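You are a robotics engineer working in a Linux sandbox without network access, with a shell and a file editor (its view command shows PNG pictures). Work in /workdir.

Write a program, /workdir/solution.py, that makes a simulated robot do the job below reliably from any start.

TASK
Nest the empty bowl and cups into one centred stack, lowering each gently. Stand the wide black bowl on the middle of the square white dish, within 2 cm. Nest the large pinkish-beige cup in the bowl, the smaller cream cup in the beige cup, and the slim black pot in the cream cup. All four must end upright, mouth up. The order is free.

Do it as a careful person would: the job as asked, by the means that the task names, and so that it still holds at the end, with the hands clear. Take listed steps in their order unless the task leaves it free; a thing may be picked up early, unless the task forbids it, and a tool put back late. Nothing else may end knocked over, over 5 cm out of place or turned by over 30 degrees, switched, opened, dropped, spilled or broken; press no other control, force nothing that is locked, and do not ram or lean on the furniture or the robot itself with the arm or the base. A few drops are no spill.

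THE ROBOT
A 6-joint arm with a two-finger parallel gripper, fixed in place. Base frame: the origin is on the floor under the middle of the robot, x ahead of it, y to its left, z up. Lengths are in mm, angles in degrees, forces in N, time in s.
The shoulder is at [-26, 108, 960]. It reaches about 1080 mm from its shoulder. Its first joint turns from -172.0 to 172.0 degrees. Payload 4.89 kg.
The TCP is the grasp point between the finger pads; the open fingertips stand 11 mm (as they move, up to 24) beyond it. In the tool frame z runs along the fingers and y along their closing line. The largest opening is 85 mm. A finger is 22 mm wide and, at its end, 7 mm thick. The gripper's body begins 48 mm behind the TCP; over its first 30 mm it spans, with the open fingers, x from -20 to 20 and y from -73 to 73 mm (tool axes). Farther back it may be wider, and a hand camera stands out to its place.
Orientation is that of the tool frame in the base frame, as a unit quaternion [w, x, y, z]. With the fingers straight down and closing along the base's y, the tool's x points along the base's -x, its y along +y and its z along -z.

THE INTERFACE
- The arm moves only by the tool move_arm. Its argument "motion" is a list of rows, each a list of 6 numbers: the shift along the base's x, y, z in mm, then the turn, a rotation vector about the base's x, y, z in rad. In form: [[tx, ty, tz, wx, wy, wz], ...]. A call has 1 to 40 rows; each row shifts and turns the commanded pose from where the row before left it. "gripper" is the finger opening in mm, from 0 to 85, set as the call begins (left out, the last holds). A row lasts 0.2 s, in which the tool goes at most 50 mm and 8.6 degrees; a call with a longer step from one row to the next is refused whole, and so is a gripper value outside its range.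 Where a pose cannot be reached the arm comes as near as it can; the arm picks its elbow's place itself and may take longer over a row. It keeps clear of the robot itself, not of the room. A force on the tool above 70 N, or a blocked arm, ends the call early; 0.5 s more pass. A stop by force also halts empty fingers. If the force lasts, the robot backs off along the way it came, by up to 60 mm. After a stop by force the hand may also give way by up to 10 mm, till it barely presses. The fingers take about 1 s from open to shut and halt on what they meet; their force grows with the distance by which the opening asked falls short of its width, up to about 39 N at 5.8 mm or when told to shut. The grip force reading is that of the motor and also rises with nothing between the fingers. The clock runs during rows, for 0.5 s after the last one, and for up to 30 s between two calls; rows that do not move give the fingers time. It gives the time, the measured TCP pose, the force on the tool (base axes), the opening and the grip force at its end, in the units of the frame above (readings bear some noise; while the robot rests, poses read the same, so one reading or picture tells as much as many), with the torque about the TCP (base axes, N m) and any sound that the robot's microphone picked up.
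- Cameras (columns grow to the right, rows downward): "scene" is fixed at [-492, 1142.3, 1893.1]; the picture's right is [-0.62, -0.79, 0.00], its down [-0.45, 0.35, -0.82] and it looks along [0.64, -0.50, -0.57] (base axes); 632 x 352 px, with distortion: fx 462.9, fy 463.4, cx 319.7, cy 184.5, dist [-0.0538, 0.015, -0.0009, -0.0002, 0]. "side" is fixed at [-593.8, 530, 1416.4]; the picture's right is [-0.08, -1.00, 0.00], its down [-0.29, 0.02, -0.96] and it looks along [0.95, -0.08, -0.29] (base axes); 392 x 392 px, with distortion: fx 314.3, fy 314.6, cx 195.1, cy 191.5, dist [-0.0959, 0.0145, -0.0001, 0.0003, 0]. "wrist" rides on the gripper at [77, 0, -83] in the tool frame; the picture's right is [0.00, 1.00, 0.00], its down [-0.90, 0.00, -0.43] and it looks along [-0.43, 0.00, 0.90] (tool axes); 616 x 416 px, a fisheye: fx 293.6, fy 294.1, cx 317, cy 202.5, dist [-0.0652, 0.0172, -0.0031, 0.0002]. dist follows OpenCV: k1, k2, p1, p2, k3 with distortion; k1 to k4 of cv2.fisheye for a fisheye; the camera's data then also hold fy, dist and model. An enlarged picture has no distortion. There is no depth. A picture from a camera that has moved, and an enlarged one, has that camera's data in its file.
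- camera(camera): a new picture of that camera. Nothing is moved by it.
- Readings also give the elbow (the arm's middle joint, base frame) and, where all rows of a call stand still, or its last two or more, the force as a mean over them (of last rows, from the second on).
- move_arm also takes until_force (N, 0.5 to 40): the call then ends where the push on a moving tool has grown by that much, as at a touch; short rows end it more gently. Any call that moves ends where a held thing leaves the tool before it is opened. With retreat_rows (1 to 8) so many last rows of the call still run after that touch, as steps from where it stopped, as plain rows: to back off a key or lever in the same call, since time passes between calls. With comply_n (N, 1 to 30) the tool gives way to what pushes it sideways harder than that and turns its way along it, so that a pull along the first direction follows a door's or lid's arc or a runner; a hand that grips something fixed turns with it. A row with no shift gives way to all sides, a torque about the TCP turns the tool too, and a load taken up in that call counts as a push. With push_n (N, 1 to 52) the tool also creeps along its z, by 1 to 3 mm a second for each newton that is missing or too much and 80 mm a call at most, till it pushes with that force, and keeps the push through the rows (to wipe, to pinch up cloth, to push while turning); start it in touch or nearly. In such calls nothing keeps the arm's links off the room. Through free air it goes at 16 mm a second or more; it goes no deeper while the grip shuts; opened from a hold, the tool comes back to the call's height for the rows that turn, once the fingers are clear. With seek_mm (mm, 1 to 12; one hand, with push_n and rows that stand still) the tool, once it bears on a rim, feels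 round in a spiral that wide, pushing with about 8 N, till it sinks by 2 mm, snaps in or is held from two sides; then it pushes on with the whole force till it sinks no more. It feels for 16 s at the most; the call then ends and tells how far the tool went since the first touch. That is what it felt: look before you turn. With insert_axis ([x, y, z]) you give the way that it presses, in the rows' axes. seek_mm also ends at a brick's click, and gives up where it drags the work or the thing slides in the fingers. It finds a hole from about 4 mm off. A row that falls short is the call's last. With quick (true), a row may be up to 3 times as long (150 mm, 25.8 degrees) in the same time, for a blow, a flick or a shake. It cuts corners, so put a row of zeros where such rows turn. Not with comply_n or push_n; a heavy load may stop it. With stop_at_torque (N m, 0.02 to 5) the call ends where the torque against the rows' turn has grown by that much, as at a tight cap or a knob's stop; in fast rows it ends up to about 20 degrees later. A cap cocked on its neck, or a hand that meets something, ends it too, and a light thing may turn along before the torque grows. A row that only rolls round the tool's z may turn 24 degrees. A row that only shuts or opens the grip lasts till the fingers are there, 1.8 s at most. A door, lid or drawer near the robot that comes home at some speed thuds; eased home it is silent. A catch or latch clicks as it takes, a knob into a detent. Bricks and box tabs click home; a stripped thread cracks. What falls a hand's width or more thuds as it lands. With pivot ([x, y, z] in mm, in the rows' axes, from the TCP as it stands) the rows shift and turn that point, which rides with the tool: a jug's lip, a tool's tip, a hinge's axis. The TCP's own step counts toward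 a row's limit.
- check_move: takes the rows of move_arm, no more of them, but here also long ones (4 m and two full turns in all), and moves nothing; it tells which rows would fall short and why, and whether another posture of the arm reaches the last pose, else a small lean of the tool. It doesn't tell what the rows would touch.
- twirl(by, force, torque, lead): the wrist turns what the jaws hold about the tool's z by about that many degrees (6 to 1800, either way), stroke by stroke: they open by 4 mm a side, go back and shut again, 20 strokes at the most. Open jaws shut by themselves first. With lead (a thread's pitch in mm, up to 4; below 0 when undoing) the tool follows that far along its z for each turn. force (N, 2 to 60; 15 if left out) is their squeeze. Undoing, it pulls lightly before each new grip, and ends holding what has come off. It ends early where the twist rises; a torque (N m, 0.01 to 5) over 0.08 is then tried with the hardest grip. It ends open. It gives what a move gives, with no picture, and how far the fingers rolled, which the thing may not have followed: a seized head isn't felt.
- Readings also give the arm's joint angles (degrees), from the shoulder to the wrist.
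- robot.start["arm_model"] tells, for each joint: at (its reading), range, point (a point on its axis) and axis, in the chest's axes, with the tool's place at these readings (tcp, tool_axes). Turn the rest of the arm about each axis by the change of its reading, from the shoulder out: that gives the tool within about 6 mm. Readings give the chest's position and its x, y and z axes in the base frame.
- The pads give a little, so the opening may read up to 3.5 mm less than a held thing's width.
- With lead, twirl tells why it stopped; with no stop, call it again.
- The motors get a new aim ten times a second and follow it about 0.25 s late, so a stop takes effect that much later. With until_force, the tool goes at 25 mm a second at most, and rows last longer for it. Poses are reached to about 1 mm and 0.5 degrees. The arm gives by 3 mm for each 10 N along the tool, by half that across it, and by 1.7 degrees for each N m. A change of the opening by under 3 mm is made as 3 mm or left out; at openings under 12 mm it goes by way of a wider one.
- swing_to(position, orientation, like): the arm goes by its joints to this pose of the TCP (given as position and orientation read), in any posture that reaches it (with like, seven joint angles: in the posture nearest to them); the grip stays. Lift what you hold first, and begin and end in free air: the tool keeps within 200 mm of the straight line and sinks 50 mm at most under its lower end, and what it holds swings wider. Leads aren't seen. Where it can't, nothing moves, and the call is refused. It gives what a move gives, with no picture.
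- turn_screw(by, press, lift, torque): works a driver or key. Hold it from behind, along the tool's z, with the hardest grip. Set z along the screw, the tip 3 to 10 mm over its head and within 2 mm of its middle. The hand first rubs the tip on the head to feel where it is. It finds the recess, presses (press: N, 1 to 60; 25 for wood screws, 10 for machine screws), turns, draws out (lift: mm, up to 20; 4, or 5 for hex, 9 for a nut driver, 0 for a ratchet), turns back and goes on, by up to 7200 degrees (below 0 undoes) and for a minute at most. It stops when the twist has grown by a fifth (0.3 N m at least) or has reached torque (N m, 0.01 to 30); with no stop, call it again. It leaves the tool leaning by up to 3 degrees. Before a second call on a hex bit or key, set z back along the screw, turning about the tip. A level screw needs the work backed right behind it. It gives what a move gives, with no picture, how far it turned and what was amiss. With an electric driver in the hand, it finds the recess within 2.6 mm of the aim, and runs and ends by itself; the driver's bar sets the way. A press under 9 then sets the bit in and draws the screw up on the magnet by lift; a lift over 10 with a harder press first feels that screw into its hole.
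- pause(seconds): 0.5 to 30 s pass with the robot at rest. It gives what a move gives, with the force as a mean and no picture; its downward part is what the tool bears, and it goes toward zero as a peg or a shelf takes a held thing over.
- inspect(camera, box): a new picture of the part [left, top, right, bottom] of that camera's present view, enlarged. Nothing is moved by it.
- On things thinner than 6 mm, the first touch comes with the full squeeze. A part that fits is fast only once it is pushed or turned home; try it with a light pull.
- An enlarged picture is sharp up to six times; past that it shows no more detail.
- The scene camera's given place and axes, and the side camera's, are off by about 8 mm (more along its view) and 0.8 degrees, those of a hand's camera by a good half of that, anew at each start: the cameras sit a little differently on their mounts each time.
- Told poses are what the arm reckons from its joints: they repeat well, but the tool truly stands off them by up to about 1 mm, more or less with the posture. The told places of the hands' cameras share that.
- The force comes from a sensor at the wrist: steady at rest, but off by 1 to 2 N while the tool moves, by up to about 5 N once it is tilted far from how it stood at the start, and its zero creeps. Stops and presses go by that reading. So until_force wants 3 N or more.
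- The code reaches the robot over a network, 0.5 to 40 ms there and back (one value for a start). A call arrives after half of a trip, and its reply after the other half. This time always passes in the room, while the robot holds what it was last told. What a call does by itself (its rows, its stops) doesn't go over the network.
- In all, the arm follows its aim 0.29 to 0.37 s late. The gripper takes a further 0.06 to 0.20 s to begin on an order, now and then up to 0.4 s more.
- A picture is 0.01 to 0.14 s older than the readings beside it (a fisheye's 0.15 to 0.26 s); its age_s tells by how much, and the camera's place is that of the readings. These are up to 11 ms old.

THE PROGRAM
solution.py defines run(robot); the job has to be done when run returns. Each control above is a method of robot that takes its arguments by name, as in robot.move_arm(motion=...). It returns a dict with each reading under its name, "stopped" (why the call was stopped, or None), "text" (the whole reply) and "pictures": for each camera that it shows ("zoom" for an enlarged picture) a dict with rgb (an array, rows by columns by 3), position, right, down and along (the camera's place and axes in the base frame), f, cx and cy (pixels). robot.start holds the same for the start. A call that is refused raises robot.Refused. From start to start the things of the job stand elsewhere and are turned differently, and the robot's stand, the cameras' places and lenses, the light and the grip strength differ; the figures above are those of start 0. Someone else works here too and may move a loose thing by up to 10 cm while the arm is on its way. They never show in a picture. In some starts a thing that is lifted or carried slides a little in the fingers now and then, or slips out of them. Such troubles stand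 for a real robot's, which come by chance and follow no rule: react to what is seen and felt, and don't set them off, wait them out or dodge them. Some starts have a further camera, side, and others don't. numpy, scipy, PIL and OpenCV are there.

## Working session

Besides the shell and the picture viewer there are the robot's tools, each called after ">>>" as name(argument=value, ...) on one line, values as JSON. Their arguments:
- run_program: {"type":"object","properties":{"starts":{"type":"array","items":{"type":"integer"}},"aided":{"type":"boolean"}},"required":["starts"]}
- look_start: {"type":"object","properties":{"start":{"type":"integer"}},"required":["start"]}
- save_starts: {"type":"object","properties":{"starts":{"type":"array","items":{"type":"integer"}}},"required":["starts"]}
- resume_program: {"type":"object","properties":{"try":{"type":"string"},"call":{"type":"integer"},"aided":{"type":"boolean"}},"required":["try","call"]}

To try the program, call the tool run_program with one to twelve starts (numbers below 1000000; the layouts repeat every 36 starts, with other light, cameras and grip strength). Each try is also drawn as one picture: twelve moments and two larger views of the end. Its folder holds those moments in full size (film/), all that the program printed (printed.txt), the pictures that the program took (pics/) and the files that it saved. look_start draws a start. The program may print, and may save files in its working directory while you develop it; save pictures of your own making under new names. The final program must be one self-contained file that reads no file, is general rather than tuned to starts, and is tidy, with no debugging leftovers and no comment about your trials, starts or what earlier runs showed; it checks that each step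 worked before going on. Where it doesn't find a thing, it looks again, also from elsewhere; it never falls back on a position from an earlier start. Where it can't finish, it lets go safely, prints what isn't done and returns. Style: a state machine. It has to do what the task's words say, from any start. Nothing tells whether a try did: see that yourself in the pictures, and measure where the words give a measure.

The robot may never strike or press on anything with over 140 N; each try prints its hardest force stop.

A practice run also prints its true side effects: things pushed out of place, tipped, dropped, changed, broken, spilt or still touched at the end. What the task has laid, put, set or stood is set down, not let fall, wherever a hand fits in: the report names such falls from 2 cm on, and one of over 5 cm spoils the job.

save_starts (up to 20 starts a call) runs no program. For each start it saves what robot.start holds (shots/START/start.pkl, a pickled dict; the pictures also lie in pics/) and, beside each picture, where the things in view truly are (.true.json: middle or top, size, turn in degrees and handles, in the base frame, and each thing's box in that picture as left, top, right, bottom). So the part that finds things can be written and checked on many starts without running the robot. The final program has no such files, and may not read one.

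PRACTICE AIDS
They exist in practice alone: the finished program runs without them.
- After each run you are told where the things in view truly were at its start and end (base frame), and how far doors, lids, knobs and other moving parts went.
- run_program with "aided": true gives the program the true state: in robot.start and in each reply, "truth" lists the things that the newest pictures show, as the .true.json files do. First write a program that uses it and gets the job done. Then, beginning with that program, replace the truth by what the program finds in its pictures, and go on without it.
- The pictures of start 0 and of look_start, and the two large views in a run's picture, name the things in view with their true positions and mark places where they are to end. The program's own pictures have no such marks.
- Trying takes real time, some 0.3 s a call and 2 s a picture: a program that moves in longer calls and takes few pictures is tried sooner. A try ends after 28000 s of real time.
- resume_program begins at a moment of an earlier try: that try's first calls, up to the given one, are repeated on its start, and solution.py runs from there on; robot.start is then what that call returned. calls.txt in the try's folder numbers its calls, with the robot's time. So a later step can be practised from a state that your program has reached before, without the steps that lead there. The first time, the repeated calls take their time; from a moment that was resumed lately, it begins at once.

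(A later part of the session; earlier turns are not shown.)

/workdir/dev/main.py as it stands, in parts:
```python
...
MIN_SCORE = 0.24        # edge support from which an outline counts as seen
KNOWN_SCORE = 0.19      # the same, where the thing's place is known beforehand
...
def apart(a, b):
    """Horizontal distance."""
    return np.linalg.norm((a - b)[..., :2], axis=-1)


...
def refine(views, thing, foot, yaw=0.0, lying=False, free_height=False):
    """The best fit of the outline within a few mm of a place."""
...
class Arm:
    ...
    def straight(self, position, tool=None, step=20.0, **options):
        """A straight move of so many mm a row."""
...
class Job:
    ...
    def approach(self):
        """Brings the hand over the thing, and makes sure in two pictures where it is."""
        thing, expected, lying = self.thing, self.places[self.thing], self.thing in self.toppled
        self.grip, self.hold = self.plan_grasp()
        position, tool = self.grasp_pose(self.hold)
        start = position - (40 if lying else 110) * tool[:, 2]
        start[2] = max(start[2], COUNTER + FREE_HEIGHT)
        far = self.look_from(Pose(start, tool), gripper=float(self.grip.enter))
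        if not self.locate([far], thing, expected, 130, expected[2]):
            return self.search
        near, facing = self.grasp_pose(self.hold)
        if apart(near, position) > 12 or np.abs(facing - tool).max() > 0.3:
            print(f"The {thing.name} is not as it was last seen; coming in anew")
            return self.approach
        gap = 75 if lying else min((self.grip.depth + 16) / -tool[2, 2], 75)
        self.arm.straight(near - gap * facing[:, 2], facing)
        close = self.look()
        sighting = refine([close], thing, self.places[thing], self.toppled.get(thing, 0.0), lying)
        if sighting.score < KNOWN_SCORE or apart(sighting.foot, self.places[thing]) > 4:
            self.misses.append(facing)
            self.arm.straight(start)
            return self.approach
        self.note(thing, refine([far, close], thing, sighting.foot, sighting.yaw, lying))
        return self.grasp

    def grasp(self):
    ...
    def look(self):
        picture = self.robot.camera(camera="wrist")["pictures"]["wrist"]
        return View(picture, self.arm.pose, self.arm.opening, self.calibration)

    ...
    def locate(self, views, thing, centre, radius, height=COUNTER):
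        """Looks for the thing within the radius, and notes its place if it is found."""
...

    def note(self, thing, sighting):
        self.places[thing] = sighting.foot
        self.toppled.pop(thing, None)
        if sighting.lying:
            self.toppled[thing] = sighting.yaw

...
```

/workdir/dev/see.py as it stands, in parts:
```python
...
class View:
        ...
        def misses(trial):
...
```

```bash
cd /workdir && cp dev/main.py dev/main_v8.py && python3 - <<'EOF'
s=open('dev/main.py').read()
old='''        if not self.locate([far], thing, expected, 130, expected[2]):
            return self.search
'''
new='''        if not (lying and self.confirm([far], MIN_SCORE) or self.locate([far], thing, expected, 130, expected[2])):
            return self.search
'''
assert old in s; s=s.replace(old,new)
old='''        close = self.look()
        sighting = refine([close], thing, self.places[thing], self.toppled.get(thing, 0.0), lying)
        if sighting.score < KNOWN_SCORE or apart(sighting.foot, self.places[thing]) > 4:
            self.misses.append(facing)
            self.arm.straight(start)
            return self.approach
        self.note(thing, refine([far, close], thing, sighting.foot, sighting.yaw, lying))
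        return self.grasp
'''
new='''        close = self.look()
        if self.confirm([close]) and self.confirm([far, close]):
            return self.grasp
        self.misses.append(facing)
        self.arm.straight(start)
        return self.approach
'''
assert old in s; s=s.replace(old,new)
old='''    def note(self, thing, sighting):
'''
new='''    def confirm(self, views, min_score=KNOWN_SCORE):
        """Whether the present thing is still as it was last seen. If so, notes the new fit."""
        thing, place = self.thing, self.places[self.thing]
        sighting = refine(views, thing, place, self.toppled.get(thing, 0.0), thing in self.toppled)
        if sighting.score < min_score or apart(sighting.foot, place) > 4:
            return False
        self.note(thing, sighting)
        return True

    def note(self, thing, sighting):
'''
assert old in s; s=s.replace(old,new)
open('dev/main.py','w').write(s)
EOF
sed -n 710,740p dev/main.py; awk 'length>120{print FILENAME": "FNR}' dev/main.py; python3 -m pyflakes dev/main.py; cat dev/tail.py; cat dev/hem.py
```

```text
        return {"nest": self.carry, "stand": self.stage, "lay": self.shift}[self.grip.purpose]

    def shift(self):
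        """Lays a toppled thing that was hemmed in on a free spot, where the hand can turn it up."""
        spot, tool = self.plan_placing(self.free(self.strip.spots, self.thing.height))
        self.places[self.thing] = spot
        if not self.bring_over(spot, tool) or not self.pinching():
            return self.recover
        self.put_down()
        return self.search

    def stage(self):
        """Stands a slanted or badly held thing on a free spot, to take it anew from straight above."""
        spots = self.free(self.vacated + [self.places[self.thing]], self.thing.top + 10)
        spot, tool = self.plan_placing(spots or self.free(self.strip.spots, self.thing.height))
        self.places[self.thing] = spot
        if not self.bring_over(spot, tool) or not self.holding(self.look()):
            return self.recover
        self.put_down()
        return self.approach

    def carry(self):
        """Carries the thing to the stack, and measures both in one picture."""
        expected, again = self.places[self.support], self.repeats(self.carry)
        _, tool = self.plan_placing([self.seat])
        lookout = self.lookout(self.seat, tool, self.carry_height() + (0, 50, 100)[again % 3])
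        if not (self.arm.rise(self.carry_height(), step=8) and self.arm.travel(lookout, step=20)):
            return self.recover
        view = self.look()
        if not self.holding(view):
            return self.recover


# ======== development harness (never in the final file)
import pickle as _pk, sys as _sys, time as _time, traceback as _tb
np.set_printoptions(precision=1, suppress=True, linewidth=200)
_TN={DISH:'pill dish',BOWL:'tint bowl',BEIGE:'brush cup',CREAM:'dosing cup',POT:'brush pot'}
class _Proxy:
    def __init__(s,r): s._r=r; s.start=r.start; s.Refused=r.Refused; s.truth={}; s.note(r.start)
    def note(s,x):
        if 'heard' in x.get('text','') or 'left the tool' in (x.get('stopped') or ''): print('   !!',x.get('time'),x.get('position'),x.get('heard'),[k for k in x if k not in s.start],x.get('stopped'))
        tr=x.get('truth')
        if tr:
            if isinstance(tr,dict): tr=tr.get('things',tr)
            for t in tr:
                if 'centre' in t and 'size' in t: s.truth[t['name']]=t
        return x
    def __getattr__(s,n):
        f=getattr(s._r,n); return lambda **k: s.note(f(**k))
def run(robot):
    out=_sys.stdout; _sys.stdout=open('log.txt','w',buffering=1)
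    rb=_Proxy(robot); job=Job(rb); n=[0]; cur=['']; seen=[]
    def tfoot(th):
        t=rb.truth.get(_TN[th]); return None if t is None else np.array([*t['centre'][:2],t['foot_top_z'][0] if t['tilt']<45 else COUNTER])
    look=job.look
    def lk():
        v=look(); seen.append(v); del seen[:-3]; name=f'{n[0]:02d}_{cur[0]}'; n[0]+=1
        _pk.dump(dict(pic=v.picture,p=v.hand.position,R=v.hand.tool,opening=v.opening,truth=dict(rb.truth),cal=tuple(job.calibration)),open(name+'.pkl','wb')); cv2.imwrite(name+'.png',v.picture['rgb'][...,::-1]); return v
    job.look=lk
    def wrap(name):
        f=getattr(job,name)
        def g():
            th=STACK[min(job.nested,4)]; SCENARIO(job,rb,name,th); cur[0]=name+'_'+th.name.split()[0][:2]+th.name.split()[1]; t0=_time.process_time(); nx=f(); r=job.arm.reading; s=''
            if name=='survey':
                s=f'cal {job.calibration.mount} '+' '.join(f'{t.name[6:]}{(job.places[t]-tfoot(t))[:2]}' for t in job.places if tfoot(t) is not None)
                _pk.dump(tuple(job.calibration),open('cal.pk','wb'))
            elif tfoot(th) is not None:
                p,R=job.arm.pose
                if job.held is not None and name in('lift','carry'): s=f'held err {p+R@job.held-tfoot(th)} depth {job.hold_depth():.0f} tilt {rb.truth[_TN[th]]["tilt"]}'
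                elif name in('approach','check','search'): s=f'place err {job.places[th]-tfoot(th)} true {tfoot(th)} tilt {rb.truth[_TN[th]]["tilt"]} {job.toppled.get(th,"")}'
                if name=='check' and th is CREAM and nx.__name__=='approach':
                    p=tfoot(th)+5*UP; F=plan_grid(p-25,p+25,4.,p[2]).reshape(-1,3); b=[s_.score for _,s_ in sightings(seen[-2:],POT,F,False)]; s+=f' FALSEPOT {b}'
                if name=='check': s+=f' score {refine(seen[-2:],th,tfoot(th)).score:.2f}'
                if name=='carry' and tfoot(job.support) is not None: s+=f' support err {job.places[job.support]-tfoot(job.support)}'
            print(f'[{r["time"]:5.1f}] {cur[0]:18s}-> {getattr(nx,"__name__",None)!s:9s} p {job.arm.pose.position} op {r["opening"]} {s} cpu {_time.process_time()-t0:.1f} {(r.get("stopped") or "")[:70]}')
            return nx
        g.__name__=name; setattr(job,name,g)
    for name in STATES: wrap(name)
    try: job.run()
    except Exception: _tb.print_exc(file=_sys.stdout); _tb.print_exc(file=out)
STATES='survey approach grasp lift shift stage carry lower check recover search finish'.split()

def SCENARIO(job,rb,name,th): pass
_done=set()
def SCENARIO(job,rb,name,th):
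    """lay each tall thing beside the stack, mouth towards it, just before it is first approached"""
    if name!='approach' or th in _done or th not in TALL: return
    arm=job.arm; f=job.places[th]
    if apart(f,arm.shoulder)>790: return
    _done.add(th)
    rng=np.random.default_rng(int(abs(f[0]*7+f[1]*13)))
    arm.rise(COUNTER+FREE_HEIGHT)
    arm.travel(Pose(f+190*UP,tool_axes(arm.azimuth(f))),gripper=85.0)
    job.locate([job.look()],th,f,130); f=job.places[th]
    ways=job.ways
    job.ways=lambda:(w for w in ways() if w[1].purpose=='stand')
    for k in range(100):
        yaw=rng.uniform(0,360); job.toppled[th]=yaw
        if job.room(np.r_[f+20*UP,th.height/2+5][None],[th])<0: continue
        try:
            job.grip,job.hold=job.plan_grasp(); lie=job.grasp_pose(job.hold); job.toppled.clear()
            job.held=-job.hold.position@job.hold.tool
            _,tool=job.plan_placing([f])
        except Stuck: continue
        p=f-tool@job.held; s=p-80*tool[:,2]
        arm.travel(Pose(np.r_[s[:2],COUNTER+190],tool),gripper=float(job.grip.enter)); arm.straight(s); arm.straight(p,step=8); arm.fingers(0)
        arm.rise(COUNTER+190); arm.travel(Pose(np.r_[lie.position[:2],COUNTER+190],lie.tool),step=20); arm.straight(lie.position+3*UP,step=8)
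        job.let_go(); arm.rise(COUNTER+190); job.vacated.append(f)
        print('   (laid',th.name,'towards',round(yaw),')'); break
    else:
        job.ways=ways; job.toppled.clear(); job.held=None; print('   (could not lay',th.name,')'); return
    job.unsure.add(th); Job.search(job)
    job.ways=lambda:(w for w in ways() if w[1].purpose=='lay')
    try:
        for k in range(3):
            if Job.approach(job).__name__=='grasp': break
        else: return
    finally: job.ways=ways
    if Job.grasp(job).__name__!='lift' or Job.lift(job).__name__!='shift': print('   (harness grasp failed)'); return
    dish=job.places[DISH]; mid=job.strip.spots.mean(0)
    for k in range(400):
        d=rng.uniform(0,360); yaw=d+180+rng.uniform(-60,60); p=dish+rotation('z',d)[:,0]*rng.uniform(95,135)
        pts=p+np.linspace(-.5,.5,5)[:,None]*th.height*rotation('z',yaw)[:,0]
        if abs((p-mid)@job.strip.back)>55 or job.room(np.c_[pts,np.full(5,th.top*.6)],[th])<0: continue
        tool=rotation('z',yaw)@job.posture(); pose=Pose(p-tool@job.held,tool)
        if arm.reaches(pose) and arm.reaches(Pose(pose.position+130*UP,tool)) and job.merit(pose,job.grip.leave,p)>-np.inf: break
    else: p,tool=job.plan_placing([f])
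    job.places[th]=p; job.bring_over(p,tool); job.put_down(); print('   (hemmed',th.name,p,round(yaw),k,')'); Job.search(job)
python3.13: No module named pyflakes
```

```bash
cd /workdir && python3 - <<'EOF'
s=open('dev/main.py').read()
old='''        if self.confirm([close]) and self.confirm([far, close]):
            return self.grasp
        self.misses.append(facing)
        self.arm.straight(start)
        return self.approach
'''
new='''        if not self.confirm([close], KNOWN_SCORE):
            self.misses.append(facing)
            self.arm.straight(start)
            return self.approach
        self.note(thing, self.refit([far, close]))
        return self.grasp
'''
assert old in s; s=s.replace(old,new)
old=s[s.index('    def confirm(self, views'):s.index('    def note(self, thing, sighting)')]
new='''    def refit(self, views):
        """The present thing's best fit close to where it was last seen."""
        thing = self.thing
        return refine(views, thing, self.places[thing], self.toppled.get(thing, 0.0), thing in self.toppled)

    def confirm(self, views, min_score):
        """Whether the present thing is still as it was last seen. If so, notes the new fit."""
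        sighting = self.refit(views)
        if sighting.score < min_score or apart(sighting.foot, self.places[self.thing]) > 4:
            return False
        self.note(self.thing, sighting)
        return True

'''
s=s.replace(old,new)
open('dev/main.py','w').write(s)
EOF
awk 'length>120{print FILENAME": "FNR}' dev/main.py; python3 -c "import ast;ast.parse(open('dev/main.py').read())"; cat dev/main.py dev/tail.py dev/hem.py > solution.py
```

```text
(no output)
```

>>> run_program(starts=[52,40], aided=true)

```text
start 52: the program ran to its end; ended at 852 s after 340 calls; force stops 0; side effects: none; picture: runs/028_start52/film.png
truly, at the start (base frame, mm): tint bowl middle [551.0, 466.0, 910.0], turned 152.0 degrees; pill dish middle [476.0, 281.0, 887.0], turned 178.0 degrees; brush cup middle [539.0, 103.0, 928.0], turned -136.0 degrees; dosing cup middle [582.0, 228.0, 918.0], turned 112.0 degrees; brush cup top [539.0, 103.0, 885.0], turned -136.0 degrees; brush pot middle [571.0, 751.0, 930.0], turned -63.0 degrees; dosing cup top [582.0, 228.0, 885.0], turned 112.0 degrees
truly, at the end (base frame, mm): tint bowl middle [476.0, 282.0, 914.0], turned 143.0 degrees; pill dish middle [476.0, 281.0, 887.0], turned 178.0 degrees; brush cup middle [477.0, 281.0, 937.0], turned -86.0 degrees; tint bowl top [476.0, 282.0, 889.0], turned 143.0 degrees; dosing cup middle [477.0, 281.0, 932.0], turned 16.0 degrees; brush cup top [477.0, 281.0, 894.0], turned -86.0 degrees; brush pot middle [477.0, 280.0, 949.0], turned 58.0 degrees; dosing cup top [477.0, 281.0, 899.0], turned 16.0 degrees; press-on nail holder middle [678.0, 430.0, 894.0], turned -90.0 degrees; felt bit middle [698.0, 312.0, 893.0], turned to -0.0 degrees (shut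 0.0, open 360.0); nail lamp start button middle [693.0, 565.0, 968.0], slid to -0.0 (shut 0.0, open 3.0); nail buffer switch middle [698.0, 194.0, 911.0], slid to 0.0 (shut 0.0, open 13.0); nail buffer middle [698.0, 223.0, 893.0], turned -90.0 degrees; press-on nail holder middle [733.0, 430.0, 894.0], turned -90.0 degrees; make-up mirror head middle [928.0, 330.0, 1090.0], turned to 0.0 degrees (shut 0.0, open 30.0); nail lamp middle [723.0, 610.0, 922.0], turned -90.0 degrees
truly, parts that move: nail lamp start button slides from 0 (shut) to 3 (open) mm: -0 at the start, -0 to -0 on the way, -0 at the end; felt bit turns from 0 (shut) to 360 (open) degrees: -0 at the start, -0 to -0 on the way, -0 at the end; nail buffer switch slides from 0 (shut) to 13 (open) mm: 0 at the start, 0 to 0 on the way, 0 at the end; powder compact lid turns from 0 (shut) to 125 (open) degrees: -0 at the start, -0 to -0 on the way, -0 at the end; make-up mirror head turns from 0 (shut) to 30 (open) degrees: 0 at the start, 0 to 0 on the way, 0 at the end; brush washer start button slides from 0 (shut) to 3 (open) mm: -0 at the start, -0 to -0 on the way, -0 at the end; heated hair brush switch slides from 0 (shut) to 13 (open) mm: -0 at the start, -0 to -0 on the way, -0 at the end; scrub disc turns from 0 (shut) to 360 (open) degrees: -0 at the start, -0 to -0 on the way, -0 at the end

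start 40: the program ran to its end; ended at 794 s after 298 calls; force stops 0; side effects: none; picture: runs/028_start40/film.png
truly, at the start (base frame, mm): tint bowl middle [558.0, 499.0, 910.0], turned -2.0 degrees; pill dish middle [450.0, 357.0, 887.0], turned 94.0 degrees; brush cup middle [613.0, 304.0, 928.0], turned 150.0 degrees; tint bowl top [558.0, 499.0, 885.0], turned -2.0 degrees; dosing cup middle [422.0, 214.0, 918.0], turned 62.0 degrees; brush cup top [613.0, 304.0, 885.0], turned 150.0 degrees; brush pot middle [422.0, 768.0, 930.0], turned 82.0 degrees; dosing cup top [422.0, 214.0, 885.0], turned 62.0 degrees
truly, at the end (base frame, mm): tint bowl middle [450.0, 357.0, 914.0], turned -10.0 degrees; pill dish middle [450.0, 357.0, 887.0], turned 94.0 degrees; brush cup middle [452.0, 357.0, 937.0], turned 133.0 degrees; tint bowl top [450.0, 357.0, 889.0], turned -10.0 degrees; dosing cup middle [452.0, 357.0, 932.0], turned 14.0 degrees; brush cup top [452.0, 357.0, 894.0], turned 133.0 degrees; brush pot middle [452.0, 356.0, 949.0], turned 87.0 degrees; dosing cup top [452.0, 357.0, 899.0], turned 14.0 degrees; felt bit middle [698.0, 412.0, 893.0], turned to -0.0 degrees (shut 0.0, open 360.0); press-on nail holder middle [678.0, 530.0, 894.0], turned -90.0 degrees; nail buffer switch middle [698.0, 294.0, 911.0], slid to 0.0 (shut 0.0, open 13.0); nail buffer middle [698.0, 323.0, 893.0], turned -90.0 degrees; nail lamp start button middle [693.0, 665.0, 968.0], slid to -0.0 (shut 0.0, open 3.0); press-on nail holder middle [733.0, 530.0, 894.0], turned -90.0 degrees; make-up mirror head middle [928.0, 430.0, 1090.0], turned to 0.0 degrees (shut 0.0, open 30.0); nail lamp middle [723.0, 710.0, 922.0], turned -90.0 degrees
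truly, parts that move: felt bit turns from 0 (shut) to 360 (open) degrees: -0 at the start, -0 to -0 on the way, -0 at the end; nail buffer switch slides from 0 (shut) to 13 (open) mm: 0 at the start, 0 to 0 on the way, 0 at the end; nail lamp start button slides from 0 (shut) to 3 (open) mm: -0 at the start, -0 to -0 on the way, -0 at the end; powder compact lid turns from 0 (shut) to 125 (open) degrees: -0 at the start, -0 to -0 on the way, -0 at the end; heated hair brush switch slides from 0 (shut) to 13 (open) mm: -0 at the start, -0 to -0 on the way, -0 at the end; brush washer start button slides from 0 (shut) to 3 (open) mm: -0 at the start, -0 to -0 on the way, -0 at the end; hair dryer switch slides from 0 (shut) to 13 (open) mm: 0 at the start, 0 to 0 on the way, 0 at the end; safety outlet reset button slides from 0 (shut) to 3 (open) mm: -0 at the start, -0 to -0 on the way, -0 at the end
```

```bash
cd /workdir && cp dev/main.py solution.py && cp dev/main.py dev/main_v9.py && grep -v '^\[' runs/028_start52/log.txt | head -40; echo; grep -v '^\[' runs/028_start40/log.txt | head -40
```

```text
The black bowl stands 1.0 mm from the middle of the white dish
   (laid beige cup towards 246 )
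The beige cup lay on its side; I will lay it on a free spot
   (hemmed beige cup [574.1 372.6 880. ] 277 5 )
The beige cup lay on its side; I will lay it on a free spot
The beige cup lay on its side; I will stand it on a free spot
The beige cup stands 0.8 mm from the middle of the black bowl
   (laid cream cup towards 300 )
The cream cup lay on its side; I will lay it on a free spot
   (hemmed cream cup [572.3 211.8 880. ] 546 0 )
The cream cup lay on its side; I will lay it on a free spot
The cream cup lay on its side; I will stand it on a free spot
The cream cup stands 0.8 mm from the middle of the beige cup
   (laid black pot towards 339 )
The black pot lay on its side; I will lay it on a free spot
   (hemmed black pot [539.8 187.4 880. ] 436 28 )
The black pot lay on its side; I will lay it on a free spot
The black pot is not as it was last seen; coming in anew
The black pot lay on its side; I will stand it on a free spot
The black pot stands 0.9 mm from the middle of the cream cup
Done: the bowl, both cups and the pot are nested on the dish

The black bowl stands 0.5 mm from the middle of the white dish
   (laid beige cup towards 316 )
The beige cup lay on its side; I will lay it on a free spot
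   (hemmed beige cup [544.1 431.6 880. ] 266 98 )
The beige cup lay on its side; I will lay it on a free spot
The beige cup lay on its side; I will stand it on a free spot
   !! 292.1 [456.4, 534.9, 1000.0] None ["joints allow a turn about the tool's z of", 'stopped in row 8'] stopped in row 8: the held thing left the tool; the commanded pose is now the measured one
The beige cup has slipped
The beige cup lay on its side; I will stand it on a free spot
The beige cup stands 1.8 mm from the middle of the black bowl
   (laid cream cup towards 357 )
The cream cup lay on its side; I will lay it on a free spot
   (hemmed cream cup [477.7 226.9 880. ] 443 4 )
The cream cup lay on its side; I will lay it on a free spot
The cream cup lay on its side; I will lay it on a free spot
The cream cup lay on its side; I will stand it on a free spot
   !! 642.6 [468.3, 522.0, 991.5] None ["joints allow a turn about the tool's z of", 'stopped in row 7'] stopped in row 7: the held thing left the tool; the commanded pose is now the measured one
The cream cup has slipped
The cream cup lay on its side; I will stand it on a free spot
The cream cup stands 0.6 mm from the middle of the beige cup
The black pot stands 1.5 mm from the middle of the cream cup
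Done: the bowl, both cups and the pot are nested on the dish
```

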